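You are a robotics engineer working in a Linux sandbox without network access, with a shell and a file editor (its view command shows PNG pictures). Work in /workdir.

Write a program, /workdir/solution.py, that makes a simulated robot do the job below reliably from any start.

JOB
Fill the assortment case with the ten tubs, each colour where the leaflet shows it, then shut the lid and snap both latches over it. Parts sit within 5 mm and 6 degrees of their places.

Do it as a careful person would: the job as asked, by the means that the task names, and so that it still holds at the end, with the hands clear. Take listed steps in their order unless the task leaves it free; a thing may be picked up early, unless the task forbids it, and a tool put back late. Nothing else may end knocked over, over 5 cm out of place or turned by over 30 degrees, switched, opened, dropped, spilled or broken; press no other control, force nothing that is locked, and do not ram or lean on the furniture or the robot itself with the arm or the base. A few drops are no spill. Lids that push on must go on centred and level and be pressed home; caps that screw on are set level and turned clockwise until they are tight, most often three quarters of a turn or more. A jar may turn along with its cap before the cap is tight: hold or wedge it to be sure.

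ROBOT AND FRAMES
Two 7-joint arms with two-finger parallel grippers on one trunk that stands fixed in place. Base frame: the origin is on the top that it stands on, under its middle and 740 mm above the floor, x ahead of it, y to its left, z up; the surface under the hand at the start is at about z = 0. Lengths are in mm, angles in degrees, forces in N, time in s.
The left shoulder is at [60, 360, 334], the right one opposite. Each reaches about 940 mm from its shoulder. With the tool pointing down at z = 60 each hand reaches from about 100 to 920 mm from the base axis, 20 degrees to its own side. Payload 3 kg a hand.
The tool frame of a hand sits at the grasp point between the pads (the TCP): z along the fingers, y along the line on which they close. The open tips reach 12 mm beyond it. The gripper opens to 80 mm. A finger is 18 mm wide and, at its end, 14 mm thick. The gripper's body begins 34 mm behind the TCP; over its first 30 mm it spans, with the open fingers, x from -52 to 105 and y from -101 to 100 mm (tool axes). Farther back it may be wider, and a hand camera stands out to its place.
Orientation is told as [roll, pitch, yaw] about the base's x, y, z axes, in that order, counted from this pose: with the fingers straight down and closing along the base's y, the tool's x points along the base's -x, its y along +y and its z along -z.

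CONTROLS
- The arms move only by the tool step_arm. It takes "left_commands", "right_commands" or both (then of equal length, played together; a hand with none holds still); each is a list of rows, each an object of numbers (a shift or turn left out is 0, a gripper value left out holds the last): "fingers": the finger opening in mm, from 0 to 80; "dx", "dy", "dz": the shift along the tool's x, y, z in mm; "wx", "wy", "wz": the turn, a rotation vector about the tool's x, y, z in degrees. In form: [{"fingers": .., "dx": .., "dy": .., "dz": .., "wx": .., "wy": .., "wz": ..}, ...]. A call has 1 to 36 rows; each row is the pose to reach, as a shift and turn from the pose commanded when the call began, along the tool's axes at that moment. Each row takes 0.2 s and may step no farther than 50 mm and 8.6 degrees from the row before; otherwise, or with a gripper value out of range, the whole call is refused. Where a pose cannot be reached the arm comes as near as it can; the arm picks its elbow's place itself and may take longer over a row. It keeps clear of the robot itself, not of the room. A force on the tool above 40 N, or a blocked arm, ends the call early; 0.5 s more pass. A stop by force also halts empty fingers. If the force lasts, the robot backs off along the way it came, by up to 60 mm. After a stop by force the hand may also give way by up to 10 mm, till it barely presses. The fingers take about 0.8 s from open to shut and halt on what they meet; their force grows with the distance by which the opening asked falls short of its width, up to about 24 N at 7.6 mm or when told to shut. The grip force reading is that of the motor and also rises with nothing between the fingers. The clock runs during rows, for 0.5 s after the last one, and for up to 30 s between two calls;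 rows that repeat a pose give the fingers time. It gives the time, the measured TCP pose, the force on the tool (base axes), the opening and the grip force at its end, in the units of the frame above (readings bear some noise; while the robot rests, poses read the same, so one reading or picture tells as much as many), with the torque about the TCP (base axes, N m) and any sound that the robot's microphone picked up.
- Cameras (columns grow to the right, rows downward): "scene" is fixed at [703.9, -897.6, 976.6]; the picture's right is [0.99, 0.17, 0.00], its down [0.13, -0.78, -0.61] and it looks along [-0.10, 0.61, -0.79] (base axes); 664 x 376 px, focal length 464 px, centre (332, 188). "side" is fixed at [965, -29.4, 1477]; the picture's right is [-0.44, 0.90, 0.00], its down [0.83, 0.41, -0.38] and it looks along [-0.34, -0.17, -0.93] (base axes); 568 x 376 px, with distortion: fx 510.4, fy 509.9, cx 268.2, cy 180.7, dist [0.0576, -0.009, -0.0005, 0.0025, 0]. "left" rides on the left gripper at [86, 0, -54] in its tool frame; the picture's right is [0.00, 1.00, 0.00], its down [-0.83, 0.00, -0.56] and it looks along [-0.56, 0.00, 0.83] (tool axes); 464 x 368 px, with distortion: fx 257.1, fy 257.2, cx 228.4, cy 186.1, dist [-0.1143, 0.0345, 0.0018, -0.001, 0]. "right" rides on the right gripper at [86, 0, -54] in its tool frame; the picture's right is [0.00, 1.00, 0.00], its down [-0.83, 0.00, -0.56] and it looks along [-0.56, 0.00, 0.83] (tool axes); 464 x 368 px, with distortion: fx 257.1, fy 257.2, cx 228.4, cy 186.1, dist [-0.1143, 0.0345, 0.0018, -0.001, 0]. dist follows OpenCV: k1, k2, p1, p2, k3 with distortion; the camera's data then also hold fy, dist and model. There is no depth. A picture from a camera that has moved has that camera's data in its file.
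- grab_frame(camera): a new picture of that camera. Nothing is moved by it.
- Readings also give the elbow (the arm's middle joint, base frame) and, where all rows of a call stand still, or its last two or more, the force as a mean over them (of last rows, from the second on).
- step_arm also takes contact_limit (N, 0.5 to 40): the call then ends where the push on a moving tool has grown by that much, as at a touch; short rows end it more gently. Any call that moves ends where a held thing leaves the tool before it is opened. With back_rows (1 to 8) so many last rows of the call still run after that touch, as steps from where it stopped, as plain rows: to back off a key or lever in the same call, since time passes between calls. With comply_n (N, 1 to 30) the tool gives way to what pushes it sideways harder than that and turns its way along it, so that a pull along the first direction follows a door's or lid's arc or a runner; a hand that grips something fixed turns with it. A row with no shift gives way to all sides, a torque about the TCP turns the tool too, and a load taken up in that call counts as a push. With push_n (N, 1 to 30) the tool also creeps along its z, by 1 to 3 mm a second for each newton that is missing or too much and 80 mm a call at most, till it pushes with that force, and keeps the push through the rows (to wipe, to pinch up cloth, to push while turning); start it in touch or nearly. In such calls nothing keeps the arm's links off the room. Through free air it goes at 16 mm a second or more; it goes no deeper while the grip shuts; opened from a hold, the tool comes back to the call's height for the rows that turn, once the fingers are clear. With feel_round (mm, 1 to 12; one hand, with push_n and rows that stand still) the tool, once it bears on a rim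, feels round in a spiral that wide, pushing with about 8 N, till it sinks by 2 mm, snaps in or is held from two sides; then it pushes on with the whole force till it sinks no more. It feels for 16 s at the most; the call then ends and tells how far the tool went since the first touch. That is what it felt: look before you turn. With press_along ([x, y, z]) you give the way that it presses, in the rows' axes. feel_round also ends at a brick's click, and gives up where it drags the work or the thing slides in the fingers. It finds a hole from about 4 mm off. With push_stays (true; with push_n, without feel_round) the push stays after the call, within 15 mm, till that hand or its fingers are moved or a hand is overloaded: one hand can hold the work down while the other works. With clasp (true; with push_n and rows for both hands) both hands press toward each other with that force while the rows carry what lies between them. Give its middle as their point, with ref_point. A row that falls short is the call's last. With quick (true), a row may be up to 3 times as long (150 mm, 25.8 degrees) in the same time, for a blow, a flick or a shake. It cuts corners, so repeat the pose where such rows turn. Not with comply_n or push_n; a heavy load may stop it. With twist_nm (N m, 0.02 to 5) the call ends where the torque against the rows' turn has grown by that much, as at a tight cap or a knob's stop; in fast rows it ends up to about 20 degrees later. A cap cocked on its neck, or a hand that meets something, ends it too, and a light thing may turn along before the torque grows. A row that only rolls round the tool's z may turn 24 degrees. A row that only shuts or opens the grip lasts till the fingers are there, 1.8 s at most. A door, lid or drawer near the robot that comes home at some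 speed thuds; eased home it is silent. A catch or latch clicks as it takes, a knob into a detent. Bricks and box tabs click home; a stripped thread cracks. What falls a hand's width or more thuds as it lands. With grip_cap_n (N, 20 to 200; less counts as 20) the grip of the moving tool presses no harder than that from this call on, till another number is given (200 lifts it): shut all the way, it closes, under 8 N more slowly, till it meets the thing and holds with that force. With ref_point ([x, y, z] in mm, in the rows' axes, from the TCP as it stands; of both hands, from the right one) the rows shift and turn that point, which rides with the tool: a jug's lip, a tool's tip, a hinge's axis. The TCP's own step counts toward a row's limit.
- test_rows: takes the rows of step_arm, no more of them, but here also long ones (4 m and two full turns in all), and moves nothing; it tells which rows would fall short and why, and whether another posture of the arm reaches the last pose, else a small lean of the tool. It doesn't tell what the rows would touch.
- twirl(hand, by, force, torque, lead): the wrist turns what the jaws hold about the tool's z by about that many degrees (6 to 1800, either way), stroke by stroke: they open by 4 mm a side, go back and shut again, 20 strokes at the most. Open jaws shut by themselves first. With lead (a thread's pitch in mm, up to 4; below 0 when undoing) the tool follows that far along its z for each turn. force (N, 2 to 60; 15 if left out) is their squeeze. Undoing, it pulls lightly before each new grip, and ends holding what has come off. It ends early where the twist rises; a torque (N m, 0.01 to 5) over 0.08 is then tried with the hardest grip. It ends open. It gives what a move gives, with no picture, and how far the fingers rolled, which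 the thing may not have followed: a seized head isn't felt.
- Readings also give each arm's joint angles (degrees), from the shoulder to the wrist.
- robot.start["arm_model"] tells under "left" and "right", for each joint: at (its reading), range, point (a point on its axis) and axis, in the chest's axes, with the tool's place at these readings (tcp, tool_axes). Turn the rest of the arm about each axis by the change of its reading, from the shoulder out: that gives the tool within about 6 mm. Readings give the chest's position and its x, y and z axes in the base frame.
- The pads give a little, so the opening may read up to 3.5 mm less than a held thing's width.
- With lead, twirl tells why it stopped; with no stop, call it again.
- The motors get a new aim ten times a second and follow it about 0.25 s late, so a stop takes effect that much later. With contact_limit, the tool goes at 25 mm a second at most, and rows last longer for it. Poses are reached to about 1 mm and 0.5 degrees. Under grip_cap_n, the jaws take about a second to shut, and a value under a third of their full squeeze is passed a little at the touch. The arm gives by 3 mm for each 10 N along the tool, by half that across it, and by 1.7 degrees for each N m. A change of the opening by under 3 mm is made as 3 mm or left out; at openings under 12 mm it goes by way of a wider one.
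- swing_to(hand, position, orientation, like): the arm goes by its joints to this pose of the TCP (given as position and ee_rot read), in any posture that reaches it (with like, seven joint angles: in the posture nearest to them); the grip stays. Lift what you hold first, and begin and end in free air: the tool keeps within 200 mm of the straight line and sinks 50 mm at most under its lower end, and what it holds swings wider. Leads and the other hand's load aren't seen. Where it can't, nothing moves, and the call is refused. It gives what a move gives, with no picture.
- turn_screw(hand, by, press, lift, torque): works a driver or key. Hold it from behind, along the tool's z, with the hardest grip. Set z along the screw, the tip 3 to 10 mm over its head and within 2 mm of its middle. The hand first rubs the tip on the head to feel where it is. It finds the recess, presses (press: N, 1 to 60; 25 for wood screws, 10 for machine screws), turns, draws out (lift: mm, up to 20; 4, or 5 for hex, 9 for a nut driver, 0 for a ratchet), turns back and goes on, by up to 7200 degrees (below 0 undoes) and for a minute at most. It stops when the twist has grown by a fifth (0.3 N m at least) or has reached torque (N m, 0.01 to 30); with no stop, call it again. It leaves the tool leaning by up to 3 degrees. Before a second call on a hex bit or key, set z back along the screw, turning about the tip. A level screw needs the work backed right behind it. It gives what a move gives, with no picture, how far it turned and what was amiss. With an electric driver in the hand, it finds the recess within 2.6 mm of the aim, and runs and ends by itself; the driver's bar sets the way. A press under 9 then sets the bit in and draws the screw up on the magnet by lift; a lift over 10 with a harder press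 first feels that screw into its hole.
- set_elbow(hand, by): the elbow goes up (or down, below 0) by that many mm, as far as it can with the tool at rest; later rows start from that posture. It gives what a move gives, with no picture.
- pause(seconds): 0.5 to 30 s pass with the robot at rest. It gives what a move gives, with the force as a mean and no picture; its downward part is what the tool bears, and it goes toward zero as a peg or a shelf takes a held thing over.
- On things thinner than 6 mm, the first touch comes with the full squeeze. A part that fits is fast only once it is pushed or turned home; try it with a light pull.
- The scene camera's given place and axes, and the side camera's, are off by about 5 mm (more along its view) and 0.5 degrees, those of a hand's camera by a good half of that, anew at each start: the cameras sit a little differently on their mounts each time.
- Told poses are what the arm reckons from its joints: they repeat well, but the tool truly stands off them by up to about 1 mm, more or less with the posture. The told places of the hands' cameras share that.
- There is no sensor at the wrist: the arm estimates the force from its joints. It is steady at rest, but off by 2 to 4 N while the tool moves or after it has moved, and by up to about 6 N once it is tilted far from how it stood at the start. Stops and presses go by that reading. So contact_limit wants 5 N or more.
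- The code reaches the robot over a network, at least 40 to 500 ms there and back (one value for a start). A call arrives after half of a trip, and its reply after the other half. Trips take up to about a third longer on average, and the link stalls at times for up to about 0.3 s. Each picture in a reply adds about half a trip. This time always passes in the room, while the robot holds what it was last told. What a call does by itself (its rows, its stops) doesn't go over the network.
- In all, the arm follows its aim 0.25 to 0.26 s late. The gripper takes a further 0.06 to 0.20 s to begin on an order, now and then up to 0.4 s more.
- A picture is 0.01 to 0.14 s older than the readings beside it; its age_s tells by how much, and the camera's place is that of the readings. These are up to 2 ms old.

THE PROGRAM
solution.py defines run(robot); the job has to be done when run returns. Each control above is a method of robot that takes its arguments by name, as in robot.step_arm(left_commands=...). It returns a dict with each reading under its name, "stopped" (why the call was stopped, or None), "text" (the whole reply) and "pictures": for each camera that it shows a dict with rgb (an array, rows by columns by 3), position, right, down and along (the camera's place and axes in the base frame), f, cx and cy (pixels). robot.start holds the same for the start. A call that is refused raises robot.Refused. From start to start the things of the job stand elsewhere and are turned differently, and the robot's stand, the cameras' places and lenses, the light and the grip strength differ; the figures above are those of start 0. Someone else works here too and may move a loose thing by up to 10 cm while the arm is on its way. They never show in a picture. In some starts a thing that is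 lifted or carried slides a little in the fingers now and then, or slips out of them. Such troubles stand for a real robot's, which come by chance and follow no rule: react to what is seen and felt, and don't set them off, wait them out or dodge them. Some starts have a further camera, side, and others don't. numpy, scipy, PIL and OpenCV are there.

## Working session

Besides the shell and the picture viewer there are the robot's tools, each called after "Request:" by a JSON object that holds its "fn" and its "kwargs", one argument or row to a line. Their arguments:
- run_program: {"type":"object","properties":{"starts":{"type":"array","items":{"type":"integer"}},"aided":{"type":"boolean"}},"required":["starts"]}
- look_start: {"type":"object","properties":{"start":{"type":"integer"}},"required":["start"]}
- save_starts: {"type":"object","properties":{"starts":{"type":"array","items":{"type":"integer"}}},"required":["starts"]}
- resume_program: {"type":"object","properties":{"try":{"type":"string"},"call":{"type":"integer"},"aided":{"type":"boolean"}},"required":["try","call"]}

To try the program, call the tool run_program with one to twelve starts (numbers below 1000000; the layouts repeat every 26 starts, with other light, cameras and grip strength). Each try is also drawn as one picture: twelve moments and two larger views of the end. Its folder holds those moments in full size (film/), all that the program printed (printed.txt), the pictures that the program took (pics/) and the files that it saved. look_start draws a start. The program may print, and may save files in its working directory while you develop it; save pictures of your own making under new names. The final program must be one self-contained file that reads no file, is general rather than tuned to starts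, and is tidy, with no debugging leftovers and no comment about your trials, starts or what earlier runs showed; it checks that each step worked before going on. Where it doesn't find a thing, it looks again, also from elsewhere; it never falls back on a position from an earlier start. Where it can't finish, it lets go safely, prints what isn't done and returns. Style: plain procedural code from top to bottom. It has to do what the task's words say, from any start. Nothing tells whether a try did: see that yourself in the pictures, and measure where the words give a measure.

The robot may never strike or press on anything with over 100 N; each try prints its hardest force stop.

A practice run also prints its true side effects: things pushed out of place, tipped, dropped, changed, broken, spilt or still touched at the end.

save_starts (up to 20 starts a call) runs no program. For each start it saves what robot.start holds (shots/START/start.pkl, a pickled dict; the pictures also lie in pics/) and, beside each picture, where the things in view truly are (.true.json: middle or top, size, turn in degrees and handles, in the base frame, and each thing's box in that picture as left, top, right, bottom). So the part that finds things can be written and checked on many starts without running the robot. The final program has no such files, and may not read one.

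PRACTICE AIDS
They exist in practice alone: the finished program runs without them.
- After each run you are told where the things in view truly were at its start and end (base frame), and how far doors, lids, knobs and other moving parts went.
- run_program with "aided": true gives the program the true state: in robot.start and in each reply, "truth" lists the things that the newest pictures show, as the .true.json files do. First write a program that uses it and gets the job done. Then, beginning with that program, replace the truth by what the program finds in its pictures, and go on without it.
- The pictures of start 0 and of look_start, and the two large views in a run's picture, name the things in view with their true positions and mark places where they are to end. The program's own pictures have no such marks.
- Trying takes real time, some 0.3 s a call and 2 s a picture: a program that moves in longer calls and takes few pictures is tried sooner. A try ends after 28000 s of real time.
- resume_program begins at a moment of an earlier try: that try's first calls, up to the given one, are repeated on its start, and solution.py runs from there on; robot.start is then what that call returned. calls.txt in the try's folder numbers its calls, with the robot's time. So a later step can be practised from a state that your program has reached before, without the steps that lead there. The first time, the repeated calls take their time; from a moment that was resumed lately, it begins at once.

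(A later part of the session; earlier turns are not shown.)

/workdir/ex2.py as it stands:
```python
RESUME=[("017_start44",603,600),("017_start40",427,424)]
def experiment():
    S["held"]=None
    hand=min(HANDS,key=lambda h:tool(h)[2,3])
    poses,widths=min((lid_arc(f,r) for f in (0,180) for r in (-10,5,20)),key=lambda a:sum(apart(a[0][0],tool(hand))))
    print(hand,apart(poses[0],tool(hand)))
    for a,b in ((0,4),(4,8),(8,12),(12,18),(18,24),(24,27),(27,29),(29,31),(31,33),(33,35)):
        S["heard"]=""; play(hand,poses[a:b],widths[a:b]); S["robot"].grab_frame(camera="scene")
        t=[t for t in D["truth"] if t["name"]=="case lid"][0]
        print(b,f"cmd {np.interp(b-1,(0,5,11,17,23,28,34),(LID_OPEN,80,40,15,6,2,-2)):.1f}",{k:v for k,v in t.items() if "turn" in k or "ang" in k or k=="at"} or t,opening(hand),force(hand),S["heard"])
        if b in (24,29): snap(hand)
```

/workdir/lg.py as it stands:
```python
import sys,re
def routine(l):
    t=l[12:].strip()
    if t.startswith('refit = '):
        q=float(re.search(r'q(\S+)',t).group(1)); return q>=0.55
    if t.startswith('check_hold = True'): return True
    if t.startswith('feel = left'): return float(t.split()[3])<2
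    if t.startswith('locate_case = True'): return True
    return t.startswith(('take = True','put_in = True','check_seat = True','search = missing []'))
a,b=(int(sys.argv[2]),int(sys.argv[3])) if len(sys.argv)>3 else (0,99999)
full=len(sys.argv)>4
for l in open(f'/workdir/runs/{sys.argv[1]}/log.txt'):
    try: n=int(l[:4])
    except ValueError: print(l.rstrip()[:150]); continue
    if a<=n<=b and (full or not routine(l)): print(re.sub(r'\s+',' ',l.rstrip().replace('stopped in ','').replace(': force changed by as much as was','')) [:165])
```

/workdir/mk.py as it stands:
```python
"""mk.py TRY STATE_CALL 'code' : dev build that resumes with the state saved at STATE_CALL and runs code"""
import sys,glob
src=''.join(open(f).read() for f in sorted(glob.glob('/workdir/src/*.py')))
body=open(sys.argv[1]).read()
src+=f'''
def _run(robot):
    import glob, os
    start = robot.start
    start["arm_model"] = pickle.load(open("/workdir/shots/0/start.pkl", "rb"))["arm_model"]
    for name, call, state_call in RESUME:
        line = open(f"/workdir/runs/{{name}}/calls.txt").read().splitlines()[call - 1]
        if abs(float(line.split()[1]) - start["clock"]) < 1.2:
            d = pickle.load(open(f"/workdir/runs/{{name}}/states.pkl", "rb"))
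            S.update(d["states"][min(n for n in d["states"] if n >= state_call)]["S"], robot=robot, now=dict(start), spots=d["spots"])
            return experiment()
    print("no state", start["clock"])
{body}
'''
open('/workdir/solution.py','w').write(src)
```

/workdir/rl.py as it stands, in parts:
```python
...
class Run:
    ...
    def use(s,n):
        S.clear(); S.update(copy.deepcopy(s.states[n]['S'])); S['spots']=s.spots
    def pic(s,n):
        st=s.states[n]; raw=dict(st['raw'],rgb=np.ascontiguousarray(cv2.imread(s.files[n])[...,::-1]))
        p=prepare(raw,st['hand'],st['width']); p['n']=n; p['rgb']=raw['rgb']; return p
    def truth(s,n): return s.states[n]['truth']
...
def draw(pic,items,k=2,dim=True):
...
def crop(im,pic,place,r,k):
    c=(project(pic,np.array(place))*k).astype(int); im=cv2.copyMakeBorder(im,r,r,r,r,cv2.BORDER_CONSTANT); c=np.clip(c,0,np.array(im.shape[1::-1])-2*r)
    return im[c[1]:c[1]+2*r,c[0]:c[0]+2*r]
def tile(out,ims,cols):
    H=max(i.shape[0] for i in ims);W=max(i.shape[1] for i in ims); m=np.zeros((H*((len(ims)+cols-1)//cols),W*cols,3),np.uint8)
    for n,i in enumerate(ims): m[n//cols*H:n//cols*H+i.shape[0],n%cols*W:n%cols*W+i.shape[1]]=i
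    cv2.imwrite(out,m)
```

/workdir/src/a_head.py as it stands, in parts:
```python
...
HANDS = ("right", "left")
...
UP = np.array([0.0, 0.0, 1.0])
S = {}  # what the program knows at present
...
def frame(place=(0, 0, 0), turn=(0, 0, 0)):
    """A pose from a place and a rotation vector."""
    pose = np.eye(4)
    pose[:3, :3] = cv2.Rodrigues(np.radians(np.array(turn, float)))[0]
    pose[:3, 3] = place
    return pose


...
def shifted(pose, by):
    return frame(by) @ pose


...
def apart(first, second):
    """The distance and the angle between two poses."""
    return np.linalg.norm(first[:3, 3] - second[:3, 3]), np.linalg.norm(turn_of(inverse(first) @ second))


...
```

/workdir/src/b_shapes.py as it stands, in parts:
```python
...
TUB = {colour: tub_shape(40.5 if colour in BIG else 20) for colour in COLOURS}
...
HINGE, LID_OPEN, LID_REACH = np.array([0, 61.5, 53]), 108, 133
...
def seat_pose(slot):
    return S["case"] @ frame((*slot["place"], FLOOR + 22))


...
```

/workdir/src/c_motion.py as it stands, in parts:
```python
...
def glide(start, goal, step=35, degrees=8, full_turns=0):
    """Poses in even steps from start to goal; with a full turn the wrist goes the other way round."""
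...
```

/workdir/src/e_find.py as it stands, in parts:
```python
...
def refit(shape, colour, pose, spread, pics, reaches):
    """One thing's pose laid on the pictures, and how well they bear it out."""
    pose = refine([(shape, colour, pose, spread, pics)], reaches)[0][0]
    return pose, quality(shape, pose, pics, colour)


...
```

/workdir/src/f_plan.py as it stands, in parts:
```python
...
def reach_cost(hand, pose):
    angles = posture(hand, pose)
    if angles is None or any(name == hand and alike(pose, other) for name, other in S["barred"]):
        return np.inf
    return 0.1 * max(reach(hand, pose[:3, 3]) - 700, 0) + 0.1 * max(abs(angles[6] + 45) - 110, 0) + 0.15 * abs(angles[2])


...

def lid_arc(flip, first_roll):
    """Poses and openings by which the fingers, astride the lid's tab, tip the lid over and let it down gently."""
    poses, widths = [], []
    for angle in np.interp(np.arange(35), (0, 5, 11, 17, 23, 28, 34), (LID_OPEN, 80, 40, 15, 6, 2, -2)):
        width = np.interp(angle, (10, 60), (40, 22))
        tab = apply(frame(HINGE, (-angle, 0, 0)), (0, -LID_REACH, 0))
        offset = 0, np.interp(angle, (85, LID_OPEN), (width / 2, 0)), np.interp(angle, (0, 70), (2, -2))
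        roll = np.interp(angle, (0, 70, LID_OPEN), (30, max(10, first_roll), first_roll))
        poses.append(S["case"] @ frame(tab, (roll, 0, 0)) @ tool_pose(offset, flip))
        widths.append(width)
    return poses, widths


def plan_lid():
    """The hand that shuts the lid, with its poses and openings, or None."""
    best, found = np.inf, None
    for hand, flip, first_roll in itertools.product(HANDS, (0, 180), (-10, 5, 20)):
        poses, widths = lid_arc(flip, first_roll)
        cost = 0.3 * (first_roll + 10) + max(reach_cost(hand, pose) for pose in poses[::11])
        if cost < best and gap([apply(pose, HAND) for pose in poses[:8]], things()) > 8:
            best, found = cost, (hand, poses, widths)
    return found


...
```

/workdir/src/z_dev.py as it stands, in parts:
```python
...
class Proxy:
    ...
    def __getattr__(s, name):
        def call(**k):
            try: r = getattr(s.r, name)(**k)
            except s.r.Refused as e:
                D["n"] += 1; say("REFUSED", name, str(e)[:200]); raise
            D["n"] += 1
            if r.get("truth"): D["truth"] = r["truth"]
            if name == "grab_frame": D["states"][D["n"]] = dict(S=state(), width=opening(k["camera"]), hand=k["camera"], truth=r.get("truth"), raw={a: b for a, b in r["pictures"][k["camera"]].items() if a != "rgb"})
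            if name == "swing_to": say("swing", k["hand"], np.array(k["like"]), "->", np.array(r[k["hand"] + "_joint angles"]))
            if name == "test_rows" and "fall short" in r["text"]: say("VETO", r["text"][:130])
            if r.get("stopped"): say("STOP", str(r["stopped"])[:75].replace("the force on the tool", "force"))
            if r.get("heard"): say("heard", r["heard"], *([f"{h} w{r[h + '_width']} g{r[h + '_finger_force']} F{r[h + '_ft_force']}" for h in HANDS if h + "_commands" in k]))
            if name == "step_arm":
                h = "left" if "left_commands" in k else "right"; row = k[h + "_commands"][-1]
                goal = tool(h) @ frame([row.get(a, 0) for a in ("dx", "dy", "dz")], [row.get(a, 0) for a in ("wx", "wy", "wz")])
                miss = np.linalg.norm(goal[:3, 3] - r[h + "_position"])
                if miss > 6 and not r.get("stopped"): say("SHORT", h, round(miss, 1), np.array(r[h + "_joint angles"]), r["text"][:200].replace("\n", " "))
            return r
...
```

Request:
{"fn": "resume_program", "kwargs": {
  "try": "017_start44",
  "call": 603,
  "aided": true
}}

```text
start 44: the program ran to its end; ended at 895 s after 2 calls; force stops 0; side effects: none; picture: runs/020_start44/film.png
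truly, at the start (base frame, mm): assortment case middle [494.0, -174.0, 26.0], turned 91.0 degrees; red tub middle [464.0, -368.0, 34.0], turned 90.0 degrees; yellow tub middle [560.0, -440.0, 34.0], turned 90.0 degrees; yellow tub middle [553.0, 194.0, 34.0], turned 126.0 degrees; green tub middle [560.0, -368.0, 34.0], turned 90.0 degrees; white tub middle [453.0, 180.0, 34.0], turned 134.0 degrees; orange tub middle [451.0, -454.0, 34.0], turned -169.0 degrees; blue tub middle [569.0, -577.0, 22.0], turned -167.0 degrees; green tub middle [568.0, 28.0, 34.0], turned 90.0 degrees; blue tub middle [477.0, 9.0, 34.0], turned 55.0 degrees; red tub middle [568.0, 100.0, 34.0], turned 90.0 degrees; case lid middle [409.0, -175.0, 113.0], turned to 108.0 degrees (shut 0.0, open 108.0); right case latch middle [568.0, -97.0, 35.0], turned to 65.0 degrees (shut 0.0, open 65.0); left tub board middle [512.0, -440.0, 6.0], turned 90.0 degrees; right tub board middle [520.0, 100.0, 6.0], turned 90.0 degrees; left case latch middle [570.0, -247.0, 35.0], turned to 65.0 degrees (shut 0.0, open 65.0)
truly, at the end (base frame, mm): assortment case middle [494.0, -174.0, 26.0], turned 91.0 degrees; red tub middle [521.0, -276.0, 28.0], turned 90.0 degrees; yellow tub middle [520.0, -235.0, 28.0], turned 89.0 degrees; yellow tub middle [520.0, -193.0, 28.0], turned 91.0 degrees; green tub middle [461.0, -153.0, 28.0], turned 91.0 degrees; white tub middle [518.0, -92.0, 28.0], turned 91.0 degrees; orange tub middle [464.0, -256.0, 28.0], turned 91.0 degrees; blue tub middle [463.0, -195.0, 28.0], turned -90.0 degrees; green tub middle [518.0, -153.0, 28.0], turned 91.0 degrees; blue tub middle [463.0, -112.0, 28.0], turned 91.0 degrees; red tub middle [461.0, -71.0, 28.0], turned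 90.0 degrees; case lid middle [420.0, -175.0, 116.0], turned to 98.3 degrees (shut 0.0, open 108.0); left case latch middle [570.0, -247.0, 35.0], turned to 65.0 degrees (shut 0.0, open 65.0); right case latch middle [568.0, -97.0, 35.0], turned to 65.0 degrees (shut 0.0, open 65.0); left tub board middle [512.0, -440.0, 6.0], turned 90.0 degrees; assortment leaflet middle [259.0, 113.0, 133.0], turned 94.0 degrees
truly, parts that move: case lid turns from 0 (shut) to 108 (open) degrees: 108 at the start, 98.3 to 108 on the way, 98.3 at the end; right case latch turns from 0 (shut) to 65 (open) degrees: 65 at the start, 65 to 65 on the way, 65 at the end; left case latch turns from 0 (shut) to 65 (open) degrees: 65 at the start, 65 to 65 on the way, 65 at the end
right (np.float64(0.7653566203115117), np.float64(0.3089287975859748))
CRASH b for a, b in r["pictures"][k["camera"]].items() if a != "rgb"})
                                                                         ~~~~~~~^^^^^^^^^^^^^
  File "solution.py", line 226, in opening
    return S["now"][hand + "_width"]
           ~~~~~~~~^^^^^^^^^^^^^^^^^
KeyError: 'scene_width'
```

```bash
cd /workdir && sed -i 's/if name == "grab_frame": D/if name == "grab_frame" and k["camera"] in HANDS: D/' src/z_dev.py && python3 mk.py ex2.py
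```

```text
(no output)
```

Request:
{"fn": "resume_program", "kwargs": {
  "try": "017_start44",
  "call": 603,
  "aided": true
}}

```text
start 44: the program ran to its end; ended at 915 s after 22 calls; force stops 0; side effects: none; picture: runs/021_start44/film.png
truly, at the start (base frame, mm): assortment case middle [494.0, -174.0, 26.0], turned 91.0 degrees; red tub middle [464.0, -368.0, 34.0], turned 90.0 degrees; yellow tub middle [560.0, -440.0, 34.0], turned 90.0 degrees; yellow tub middle [553.0, 194.0, 34.0], turned 126.0 degrees; green tub middle [560.0, -368.0, 34.0], turned 90.0 degrees; white tub middle [453.0, 180.0, 34.0], turned 134.0 degrees; orange tub middle [451.0, -454.0, 34.0], turned -169.0 degrees; blue tub middle [569.0, -577.0, 22.0], turned -167.0 degrees; green tub middle [568.0, 28.0, 34.0], turned 90.0 degrees; blue tub middle [477.0, 9.0, 34.0], turned 55.0 degrees; red tub middle [568.0, 100.0, 34.0], turned 90.0 degrees; case lid middle [409.0, -175.0, 113.0], turned to 108.0 degrees (shut 0.0, open 108.0); right case latch middle [568.0, -97.0, 35.0], turned to 65.0 degrees (shut 0.0, open 65.0); left tub board middle [512.0, -440.0, 6.0], turned 90.0 degrees; right tub board middle [520.0, 100.0, 6.0], turned 90.0 degrees; left case latch middle [570.0, -247.0, 35.0], turned to 65.0 degrees (shut 0.0, open 65.0)
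truly, at the end (base frame, mm): assortment case middle [494.0, -174.0, 26.0], turned 91.0 degrees; red tub middle [521.0, -276.0, 28.0], turned 90.0 degrees; yellow tub middle [520.0, -235.0, 28.0], turned 89.0 degrees; yellow tub middle [520.0, -193.0, 28.0], turned 91.0 degrees; green tub middle [461.0, -153.0, 28.0], turned 91.0 degrees; white tub middle [518.0, -92.0, 28.0], turned 91.0 degrees; orange tub middle [464.0, -256.0, 28.0], turned 91.0 degrees; blue tub middle [463.0, -195.0, 28.0], turned -90.0 degrees; green tub middle [518.0, -153.0, 28.0], turned 91.0 degrees; blue tub middle [463.0, -112.0, 28.0], turned 91.0 degrees; red tub middle [461.0, -71.0, 28.0], turned 90.0 degrees; case lid middle [493.0, -174.0, 53.0], turned to -0.0 degrees (shut 0.0, open 108.0); left case latch middle [570.0, -247.0, 35.0], turned to 65.0 degrees (shut 0.0, open 65.0); right case latch middle [568.0, -97.0, 35.0], turned to 65.0 degrees (shut 0.0, open 65.0); left tub board middle [512.0, -440.0, 6.0], turned 90.0 degrees; right tub board middle [520.0, 100.0, 6.0], turned 90.0 degrees
truly, parts that move: case lid turns from 0 (shut) to 108 (open) degrees: 108 at the start, -0 to 108 on the way, -0 at the end; right case latch turns from 0 (shut) to 65 (open) degrees: 65 at the start, 65 to 65 on the way, 65 at the end; left case latch turns from 0 (shut) to 65 (open) degrees: 65 at the start, 65 to 65 on the way, 65 at the end
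right (np.float64(0.7653566203115117), np.float64(0.3089287975859748))
4 cmd 91.2 {'name': 'case lid', 'centre': [420.0, -175.0, 116.0], 'moves': 'turns', 'axis': [0.02, -1.0, 0.0], 'pivot': [429.0, -175.0, 53.0], 'now': 98.4, 'shut_open': [0.0, 108.0]} 22.3 [-3.  -1.9  2.2] 
8 cmd 66.7 {'name': 'case lid', 'centre': [454.0, -174.0, 112.0], 'moves': 'turns', 'axis': [0.02, -1.0, 0.0], 'pivot': [429.0, -175.0, 53.0], 'now': 67.2, 'shut_open': [0.0, 108.0]} 22.4 [-0.8 -2.3  2.2] 
12 cmd 40.0 {'name': 'case lid', 'centre': [477.0, -174.0, 94.0], 'moves': 'turns', 'axis': [0.02, -1.0, 0.0], 'pivot': [429.0, -175.0, 53.0], 'now': 40.6, 'shut_open': [0.0, 108.0]} 29.4 [-1.3 -2.4  0.1] 
18 cmd 15.0 {'name': 'case lid', 'centre': [490.0, -174.0, 71.0], 'moves': 'turns', 'axis': [0.02, -1.0, 0.0], 'pivot': [429.0, -175.0, 53.0], 'now': 16.1, 'shut_open': [0.0, 108.0]} 36.7 [ 1.4 -1.   2.6] 
24 cmd 6.0 {'name': 'case lid', 'centre': [492.0, -174.0, 60.0], 'moves': 'turns', 'axis': [0.02, -1.0, 0.0], 'pivot': [429.0, -175.0, 53.0], 'now': 6.1, 'shut_open': [0.0, 108.0]} 40.0 [ 1.7 -3.8  4.5] 
27 cmd 3.6 {'name': 'case lid', 'centre': [493.0, -174.0, 58.0], 'moves': 'turns', 'axis': [0.02, -1.0, 0.0], 'pivot': [429.0, -175.0, 53.0], 'now': 4.6, 'shut_open': [0.0, 108.0]} 40.0 [ 1.7 -2.6  3.6] 
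29 cmd 2.0 {'name': 'case lid', 'centre': [493.0, -174.0, 56.0], 'moves': 'turns', 'axis': [0.02, -1.0, 0.0], 'pivot': [429.0, -175.0, 53.0], 'now': 2.3, 'shut_open': [0.0, 108.0]} 40.0 [ 0.  -1.4  2.9] 
31 cmd 0.7 {'name': 'case lid', 'centre': [493.0, -174.0, 55.0], 'moves': 'turns', 'axis': [0.02, -1.0, 0.0], 'pivot': [429.0, -175.0, 53.0], 'now': 1.5, 'shut_open': [0.0, 108.0]} 40.1 [ 1.6 -3.7  3.1] 
33 cmd -0.7 {'name': 'case lid', 'centre': [493.0, -174.0, 53.0], 'moves': 'turns', 'axis': [0.02, -1.0, 0.0], 'pivot': [429.0, -175.0, 53.0], 'now': -0.0, 'shut_open': [0.0, 108.0]} 40.1 [ 2.4 -2.6  3.4] thud
35 cmd -2.0 {'name': 'case lid', 'centre': [493.0, -174.0, 53.0], 'moves': 'turns', 'axis': [0.02, -1.0, 0.0], 'pivot': [429.0, -175.0, 53.0], 'now': -0.0, 'shut_open': [0.0, 108.0]} 39.8 [-1.5 -3.3  4. ]
```

```bash
cd /workdir && python3 - <<'E'
p='src/f_plan.py'; s=open(p).read()
s=s.replace('''np.interp(np.arange(35), (0, 5, 11, 17, 23, 28, 34), (LID_OPEN, 80, 40, 15, 6, 2, -2)):
        width = np.interp(angle, (10, 60), (40, 22))''','''np.interp(np.arange(67), (0, 5, 11, 17, 23, 28, 58, 66), (LID_OPEN, 80, 40, 15, 6, 3, -1.5, -4.5)):
        width = np.interp(angle, (10, 60), (50, 22))''')
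s=s.replace('poses[::11])','poses[:34:11])')
open(p,'w').write(s)
s=open('ex2.py').read()
s=s.replace('((0,4),(4,8),(8,12),(12,18),(18,24),(24,27),(27,29),(29,31),(31,33),(33,35))','((0,35),(35,42),(42,49),(49,56),(56,67))')
s=s.replace('''f"cmd {np.interp(b-1,(0,5,11,17,23,28,34),(LID_OPEN,80,40,15,6,2,-2)):.1f}",{k:v for k,v in t.items() if "turn" in k or "ang" in k or k=="at"} or t''','''t["now"]''')
open('ex2.py','w').write(s)
E
python3 mk.py ex2.py
```

```text
(no output)
```

Request:
{"fn": "resume_program", "kwargs": {
  "try": "017_start44",
  "call": 603,
  "aided": true
}}

```text
start 44: the program ran to its end; ended at 914 s after 10 calls; force stops 0; side effects: none; picture: runs/022_start44/film.png
truly, at the start (base frame, mm): assortment case middle [494.0, -174.0, 26.0], turned 91.0 degrees; red tub middle [464.0, -368.0, 34.0], turned 90.0 degrees; yellow tub middle [560.0, -440.0, 34.0], turned 90.0 degrees; yellow tub middle [553.0, 194.0, 34.0], turned 126.0 degrees; green tub middle [560.0, -368.0, 34.0], turned 90.0 degrees; white tub middle [453.0, 180.0, 34.0], turned 134.0 degrees; orange tub middle [451.0, -454.0, 34.0], turned -169.0 degrees; blue tub middle [569.0, -577.0, 22.0], turned -167.0 degrees; green tub middle [568.0, 28.0, 34.0], turned 90.0 degrees; blue tub middle [477.0, 9.0, 34.0], turned 55.0 degrees; red tub middle [568.0, 100.0, 34.0], turned 90.0 degrees; case lid middle [409.0, -175.0, 113.0], turned to 108.0 degrees (shut 0.0, open 108.0); right case latch middle [568.0, -97.0, 35.0], turned to 65.0 degrees (shut 0.0, open 65.0); left tub board middle [512.0, -440.0, 6.0], turned 90.0 degrees; right tub board middle [520.0, 100.0, 6.0], turned 90.0 degrees; left case latch middle [570.0, -247.0, 35.0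], turned to 65.0 degrees (shut 0.0, open 65.0)
truly, at the end (base frame, mm): assortment case middle [494.0, -174.0, 26.0], turned 91.0 degrees; red tub middle [520.0, -276.0, 28.0], turned 90.0 degrees; yellow tub middle [519.0, -235.0, 28.0], turned 89.0 degrees; yellow tub middle [520.0, -193.0, 28.0], turned 91.0 degrees; green tub middle [461.0, -153.0, 28.0], turned 91.0 degrees; white tub middle [518.0, -92.0, 28.0], turned 91.0 degrees; orange tub middle [464.0, -256.0, 28.0], turned 91.0 degrees; blue tub middle [463.0, -195.0, 28.0], turned -90.0 degrees; green tub middle [518.0, -153.0, 28.0], turned 91.0 degrees; blue tub middle [463.0, -112.0, 28.0], turned 91.0 degrees; red tub middle [461.0, -71.0, 28.0], turned 90.0 degrees; case lid middle [493.0, -174.0, 53.0], turned to -0.0 degrees (shut 0.0, open 108.0); left case latch middle [570.0, -247.0, 35.0], turned to 65.0 degrees (shut 0.0, open 65.0); right case latch middle [568.0, -97.0, 35.0], turned to 65.0 degrees (shut 0.0, open 65.0); left tub board middle [512.0, -440.0, 6.0], turned 90.0 degrees; right tub board middle [520.0, 100.0, 6.0], turned 90.0 degrees
truly, parts that move: case lid turns from 0 (shut) to 108 (open) degrees: 108 at the start, -0 to 108 on the way, -0 at the end; right case latch turns from 0 (shut) to 65 (open) degrees: 65 at the start, 65 to 65 on the way, 65 at the end; left case latch turns from 0 (shut) to 65 (open) degrees: 65 at the start, 65 to 65 on the way, 65 at the end
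right (np.float64(0.7653566203115117), np.float64(0.3089287975859748))
35 3.0 47.9 [ 0.  -2.8  3. ] 
42 2.1 48.3 [ 3.6 -3.1  3.4] 
49 1.1 48.3 [ 4.3 -2.2  3.2] 
56 0.1 48.5 [7.5 0.  2.8] thud
67 -0.0 50.8 [ 0.7 -2.2  5. ]
```

```bash
cd /workdir && python3 - <<'E'
p='src/f_plan.py'; s=open(p).read()
s=s.replace('''np.interp(np.arange(67), (0, 5, 11, 17, 23, 28, 58, 66), (LID_OPEN, 80, 40, 15, 6, 3, -1.5, -4.5)):
        width = np.interp(angle, (10, 60), (50, 22))''','''np.interp(np.arange(35), (0, 5, 11, 17, 24, 34), (LID_OPEN, 80, 40, 15, 5, 1.5)):
        width = np.interp(angle, (10, 60), (40, 22))''')
s=s.replace('poses[:34:11])','poses[::11])')
open(p,'w').write(s)
s=open('ex2.py').read()
s=s.replace('''    for a,b in ((0,35),(35,42),(42,49),(49,56),(56,67)):''','''    poses+=glide(poses[-1],shifted(poses[-1],-7*S["case"][:3,1]),0.205); widths+=[40]*35
    for a,b in ((0,35),(35,42),(42,49),(49,56),(56,70)):''')
open('ex2.py','w').write(s)
E
python3 mk.py ex2.py
```

```text
(no output)
```

Request:
{"fn": "resume_program", "kwargs": {
  "try": "017_start44",
  "call": 603,
  "aided": true
}}

```text
start 44: the program ran to its end; ended at 914 s after 10 calls; force stops 0; side effects: none; picture: runs/023_start44/film.png
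truly, at the start (base frame, mm): assortment case middle [494.0, -174.0, 26.0], turned 91.0 degrees; red tub middle [464.0, -368.0, 34.0], turned 90.0 degrees; yellow tub middle [560.0, -440.0, 34.0], turned 90.0 degrees; yellow tub middle [553.0, 194.0, 34.0], turned 126.0 degrees; green tub middle [560.0, -368.0, 34.0], turned 90.0 degrees; white tub middle [453.0, 180.0, 34.0], turned 134.0 degrees; orange tub middle [451.0, -454.0, 34.0], turned -169.0 degrees; blue tub middle [569.0, -577.0, 22.0], turned -167.0 degrees; green tub middle [568.0, 28.0, 34.0], turned 90.0 degrees; blue tub middle [477.0, 9.0, 34.0], turned 55.0 degrees; red tub middle [568.0, 100.0, 34.0], turned 90.0 degrees; case lid middle [409.0, -175.0, 113.0], turned to 108.0 degrees (shut 0.0, open 108.0); right case latch middle [568.0, -97.0, 35.0], turned to 65.0 degrees (shut 0.0, open 65.0); left tub board middle [512.0, -440.0, 6.0], turned 90.0 degrees; right tub board middle [520.0, 100.0, 6.0], turned 90.0 degrees; left case latch middle [570.0, -247.0, 35.0], turned to 65.0 degrees (shut 0.0, open 65.0)
truly, at the end (base frame, mm): assortment case middle [494.0, -174.0, 26.0], turned 91.0 degrees; red tub middle [521.0, -276.0, 28.0], turned 90.0 degrees; yellow tub middle [520.0, -235.0, 28.0], turned 89.0 degrees; yellow tub middle [520.0, -193.0, 28.0], turned 91.0 degrees; green tub middle [461.0, -153.0, 28.0], turned 91.0 degrees; white tub middle [518.0, -92.0, 28.0], turned 91.0 degrees; orange tub middle [464.0, -256.0, 28.0], turned 91.0 degrees; blue tub middle [463.0, -195.0, 28.0], turned -90.0 degrees; green tub middle [518.0, -153.0, 28.0], turned 91.0 degrees; blue tub middle [463.0, -112.0, 28.0], turned 91.0 degrees; red tub middle [461.0, -71.0, 28.0], turned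 90.0 degrees; case lid middle [493.0, -174.0, 53.0], turned to -0.0 degrees (shut 0.0, open 108.0); left case latch middle [570.0, -247.0, 35.0], turned to 65.0 degrees (shut 0.0, open 65.0); right case latch middle [568.0, -97.0, 35.0], turned to 65.0 degrees (shut 0.0, open 65.0); left tub board middle [512.0, -440.0, 6.0], turned 90.0 degrees; right tub board middle [520.0, 100.0, 6.0], turned 90.0 degrees
truly, parts that move: case lid turns from 0 (shut) to 108 (open) degrees: 108 at the start, -0 to 108 on the way, -0 at the end; right case latch turns from 0 (shut) to 65 (open) degrees: 65 at the start, 65 to 65 on the way, 65 at the end; left case latch turns from 0 (shut) to 65 (open) degrees: 65 at the start, 65 to 65 on the way, 65 at the end
right (np.float64(0.7653566203115117), np.float64(0.3089287975859748))
35 2.2 38.6 [ 0.5 -3.3  3.7] 
42 2.2 38.6 [-1.7 -3.7  3.6] 
49 1.0 38.4 [-1.8 -0.9  1.8] 
56 -0.0 38.4 [-0.1 -1.1  1.3] thud
70 -0.0 38.4 [ 0.7 -2.7  2.2]
```

```bash
cd /workdir && python3 - <<'E'
p='src/f_plan.py'; s=open(p).read()
s=s.replace('''np.interp(np.arange(35), (0, 5, 11, 17, 24, 34), (LID_OPEN, 80, 40, 15, 5, 1.5)):
        width = np.interp(angle, (10, 60), (40, 22))''','''np.interp(np.arange(56), (0, 5, 11, 17, 23, 28, 50, 55), (LID_OPEN, 80, 40, 15, 6, 3, -1.5, -3.5)):
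        width = np.interp(angle, (15, 60), (48, 22))''')
s=s.replace('poses[::11])','poses[:34:11])').replace('(30, max(10, first_roll), first_roll)','(40, max(10, first_roll), first_roll)')
open(p,'w').write(s)
s=open('ex2.py').read()
s=s.replace('''    poses+=glide(poses[-1],shifted(poses[-1],-7*S["case"][:3,1]),0.205); widths+=[40]*35
    for a,b in ((0,35),(35,42),(42,49),(49,56),(56,70)):''','''    for a,b in ((0,30),(30,56)):''')
open('ex2.py','w').write(s)
E
python3 mk.py ex2.py
```

```text
(no output)
```

Request:
{"fn": "resume_program", "kwargs": {
  "try": "017_start44",
  "call": 603,
  "aided": true
}}

```text
start 44: the program ran to its end; ended at 907 s after 4 calls; force stops 0; side effects: none; picture: runs/024_start44/film.png
truly, at the start (base frame, mm): assortment case middle [494.0, -174.0, 26.0], turned 91.0 degrees; red tub middle [464.0, -368.0, 34.0], turned 90.0 degrees; yellow tub middle [560.0, -440.0, 34.0], turned 90.0 degrees; yellow tub middle [553.0, 194.0, 34.0], turned 126.0 degrees; green tub middle [560.0, -368.0, 34.0], turned 90.0 degrees; white tub middle [453.0, 180.0, 34.0], turned 134.0 degrees; orange tub middle [451.0, -454.0, 34.0], turned -169.0 degrees; blue tub middle [569.0, -577.0, 22.0], turned -167.0 degrees; green tub middle [568.0, 28.0, 34.0], turned 90.0 degrees; blue tub middle [477.0, 9.0, 34.0], turned 55.0 degrees; red tub middle [568.0, 100.0, 34.0], turned 90.0 degrees; case lid middle [409.0, -175.0, 113.0], turned to 108.0 degrees (shut 0.0, open 108.0); right case latch middle [568.0, -97.0, 35.0], turned to 65.0 degrees (shut 0.0, open 65.0); left tub board middle [512.0, -440.0, 6.0], turned 90.0 degrees; right tub board middle [520.0, 100.0, 6.0], turned 90.0 degrees; left case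 latch middle [570.0, -247.0, 35.0], turned to 65.0 degrees (shut 0.0, open 65.0)
truly, at the end (base frame, mm): assortment case middle [494.0, -174.0, 26.0], turned 91.0 degrees; red tub middle [521.0, -276.0, 28.0], turned 90.0 degrees; yellow tub middle [520.0, -235.0, 28.0], turned 89.0 degrees; yellow tub middle [520.0, -193.0, 28.0], turned 91.0 degrees; green tub middle [461.0, -153.0, 28.0], turned 91.0 degrees; white tub middle [518.0, -92.0, 28.0], turned 91.0 degrees; orange tub middle [464.0, -256.0, 28.0], turned 91.0 degrees; blue tub middle [463.0, -195.0, 28.0], turned -90.0 degrees; green tub middle [518.0, -153.0, 28.0], turned 91.0 degrees; blue tub middle [463.0, -112.0, 28.0], turned 91.0 degrees; red tub middle [461.0, -71.0, 28.0], turned 90.0 degrees; case lid middle [493.0, -174.0, 53.0], turned to -0.0 degrees (shut 0.0, open 108.0); right case latch middle [568.0, -97.0, 35.0], turned to 65.0 degrees (shut 0.0, open 65.0); left case latch middle [570.0, -247.0, 35.0], turned to 65.0 degrees (shut 0.0, open 65.0); left tub board middle [512.0, -440.0, 6.0], turned 90.0 degrees; right tub board middle [520.0, 100.0, 6.0], turned 90.0 degrees
truly, parts that move: case lid turns from 0 (shut) to 108 (open) degrees: 108 at the start, -0 to 108 on the way, -0 at the end; right case latch turns from 0 (shut) to 65 (open) degrees: 65 at the start, 65 to 65 on the way, 65 at the end; left case latch turns from 0 (shut) to 65 (open) degrees: 65 at the start, 65 to 65 on the way, 65 at the end
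right (np.float64(0.7653566203115117), np.float64(0.3089287975859748))
30 3.6 47.8 [-1.1 -3.4  1.2] 
56 -0.0 47.8 [ 0.3 -3.5  3.1]
```

```bash
cd /workdir; python3 - <<'E'
p='src/f_plan.py'; s=open(p).read()
s=s.replace('def lid_arc(flip, first_roll):','def lid_arc(flip, first_roll, last_roll):').replace('(40, max(10, first_roll), first_roll)','(last_roll, max(10, first_roll), first_roll)')
s=s.replace('''    for hand, flip, first_roll in itertools.product(HANDS, (0, 180), (-10, 5, 20)):
        poses, widths = lid_arc(flip, first_roll)
        cost = 0.3 * (first_roll + 10) + max(reach_cost(hand, pose) for pose in poses[:34:11])
''','''    for hand, flip, first_roll, last_roll in itertools.product(HANDS, (0, 180), (-10, 5, 20), (40, 30)):
        poses, widths = lid_arc(flip, first_roll, last_roll)
        cost = 0.3 * first_roll - 0.6 * last_roll + max(reach_cost(hand, pose) for pose in poses[:34:11])
''')
open(p,'w').write(s)
E
cat > x4.py <<'E'
"""collect seat-check samples: (run, slot, picture numbers, truth)"""
from rl import *
def samples(pattern):
    for d in sorted(glob.glob('/workdir/runs/'+pattern)):
        R=Run(os.path.basename(d)); lines=open(d+'/log.txt').read().splitlines(); keys=list(R.states)
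        for i,l in enumerate(lines):
            if 'put_in = True' in l:
                n=int(l[:4]); ns=[k for k in keys if k>n][:2]
                m=[x for x in lines[:i] if 'move_tub' in x][-1]; place=np.array(m.split('-> [')[1].strip(' ]').split(),float)
                R.use(ns[1]); slot=[s for s in S['slots'] if abs(s['place']-place).max()<1][0]
                nxt=[k for k in keys if k>ns[1]]
                if nxt: S['case']=R.states[nxt[0]]['S']['case']
                t=[t for t in R.truth(ns[1]) if t['name']==slot['colour']+' tub']; t=min(t,key=lambda t:np.linalg.norm(t['centre']-seat_pose(slot)[:3,3]))
                yield R,slot,[R.pic(k) for k in ns],t
if __name__=='__main__':
    out=[]
    for R,slot,pics,t in samples(sys.argv[1]):
        c=slot['colour']; seat=seat_pose(slot); row=[]
        for spread in ((3,3,3,3,3,3),(3,3,2,1.5,1.5,2),(3,3,.5,.5,.5,2)):
            pose,q=refit(TUB[c]['top'],c,seat,spread,pics,(7,4,2,2)); row+=[*apart(seat@frame(22*UP),pose@frame(22*UP)),q]
        out.append(row)
        if row[3]>3 or row[4]>3.5 or not row[5]>0.65: print(R.dir[-7:],pics[0]['n'],c,slot['place'],np.array(row),t['tilt'],t['centre'][2])
    np.set_printoptions(precision=2); out=np.array(out); print(len(out)); print(np.nanpercentile(out,[0,5,50,95,100],axis=0))
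E
python3 x4.py '017_start*'
```

```text
start37 142 yellow [-61.5 -28. ] [3.9 1.4 0.9 3.9 1.3 0.9 3.9 1.2 0.9] 0 28.0
start38 153 red [-102.5  -28. ] [1.7 5.3 0.8 1.7 3.9 0.8 1.5 1.  0.8] 0 28.0
start40 272 red [102.5  28. ] [ 2.1 10.   0.7  1.7  3.7  0.7  1.3  0.3  0.8] 0 28.0
start41 347 blue [61.5 28. ] [3.  1.2 0.9 3.  0.8 0.9 2.9 0.8 0.9] 0 28.0
start42 346 green [20.5 28. ] [4.5 0.9 0.8 4.  0.5 0.8 1.3 0.6 0.8] 0 28.0
start44 576 green [20.5 28. ] [4.  1.8 0.8 3.9 1.  0.8 2.7 0.2 0.8] 0 28.0
start45 161 white [ 82. -28.] [3.1 4.3 1.  3.1 4.  1.  3.2 3.4 1. ] 3 30.0
start45 331 red [102.5  28. ] [1.  5.  0.7 0.9 3.9 0.7 0.4 0.9 0.8] 0 28.0
start45 473 blue [-20.5  28. ] [3.2 3.3 1.  3.7 2.2 0.9 3.4 0.2 1. ] 0 28.0
108
[[0.27 0.31 0.68 0.25 0.27 0.68 0.29 0.12 0.61]
 [0.56 0.49 0.71 0.56 0.4  0.71 0.42 0.2  0.74]
 [1.55 1.66 0.87 1.53 1.29 0.87 1.24 0.52 0.87]
 [3.36 4.86 0.98 3.   3.28 0.98 2.58 1.9  0.98]
 [4.47 9.98 1.   3.98 4.03 1.   3.89 3.35 1.  ]]
```

```bash
cd /workdir && cat > a_.py <<'E'
from x4 import *
ims=[]
for pat,want in (('017_start45',(161,473)),('017_start37',(142,)),('017_start42',(346,))):
    for R,slot,pics,t in samples(pat):
        if pics[0]['n'] in want:
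            c=slot['colour']; seat=seat_pose(slot)
            ims.append(draw(pics[0],[(TUB[c]['top'],seat)],k=1,dim=False)[:340,62:402])
            ims.append(crop(draw(pics[1],[(TUB[c]['top'],seat)],k=3,dim=False),pics[1],seat[:3,3]+22*UP,170,3))
tile('v/a.png',ims,4)
R=Run('017_start45'); last=None
for n in R.states:
    t=[t for t in R.truth(n) or [] if t['name']=='white tub']
    if t and n>150 and (t[0]['centre'],t[0]['tilt'])!=last: last=(t[0]['centre'],t[0]['tilt']); print(n,last)
E
python3 a_.py;  python3 lg.py 017_start45 130 175 full | grep -v VETO| cut -c1-150
```

```text
152 ([510.0, -203.0, 230.0], 20)
156 ([520.0, -305.0, 91.0], 1)
161 ([520.0, -301.0, 30.0], 3)
308 ([522.0, -304.0, 28.0], 0)
331 ([521.0, -305.0, 28.0], 0)
 130 178s swing right [ 35.7 10.8 13.6 100.7 -3.2 69. -41.4] -> [ 36.3 10.9 12.9 100.7 -2.9 68.6 -41.6]
 134 185s refit = q0.99 moved[ 1.1 0.1 -0.3][ 0.3 -0.5 -0. ] white [471.8 98.1 32.4] tilt0 err[-1.2 0.1 -1.6] tilt0
 136 190s feel = left 0.5 F[ 1.3 -1.2 0.9]
 138 194s take = True w54.4
 139 194s check_hold = True w54.4 est[-0.1 0.2 22.3] true[-0. 0.2 21.9]
 148 206s check_hold = True w54.4 est[-0.3 0.2 22.3] true[-0.2 -1. 21.4]
 148 206s case_has_moved = True q0.12
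 152 211s locate_case = True q0.94 case [ 485.1 -226.5] -46.7 err[ 0.3 -0.2] 0.3
 156 215s check_hold = True w54.4 est[-0.4 -0.1 22.6] true[ 1.3 -0.1 21.7]
 158 219s feel = left 0.7 F[-0.7 0. -1. ] low32
 160 223s put_in = True
 171 226s swing right [ 39.8 -49.1 -30.5 157.8 -17.4 49.7 -198.9] -> [ 40.7 -49.1 -31.4 157.7 -18.5 49.6 -198. ]
 174 234s locate_case = True q0.89 case [ 485.1 -226.7] -46.7 err[ 0.5 -0.2] 0.3
 174 234s refit = q0.97 moved[-3.4 1.8 0.8][-0.1 2.6 -3.3] white [ 520. -301.8 28.8] tilt3 err[-0. -0.8 -1.2] tilt3
 174 234s check_seat = True
 174 234s move_tub red [544.2 61.4 32.9] tilt2 err[-0.8 -0.6 -1.1] tilt0 right cost10 w40 at[ 0. 0. 17.] -> [-102.5 -28. ]
```

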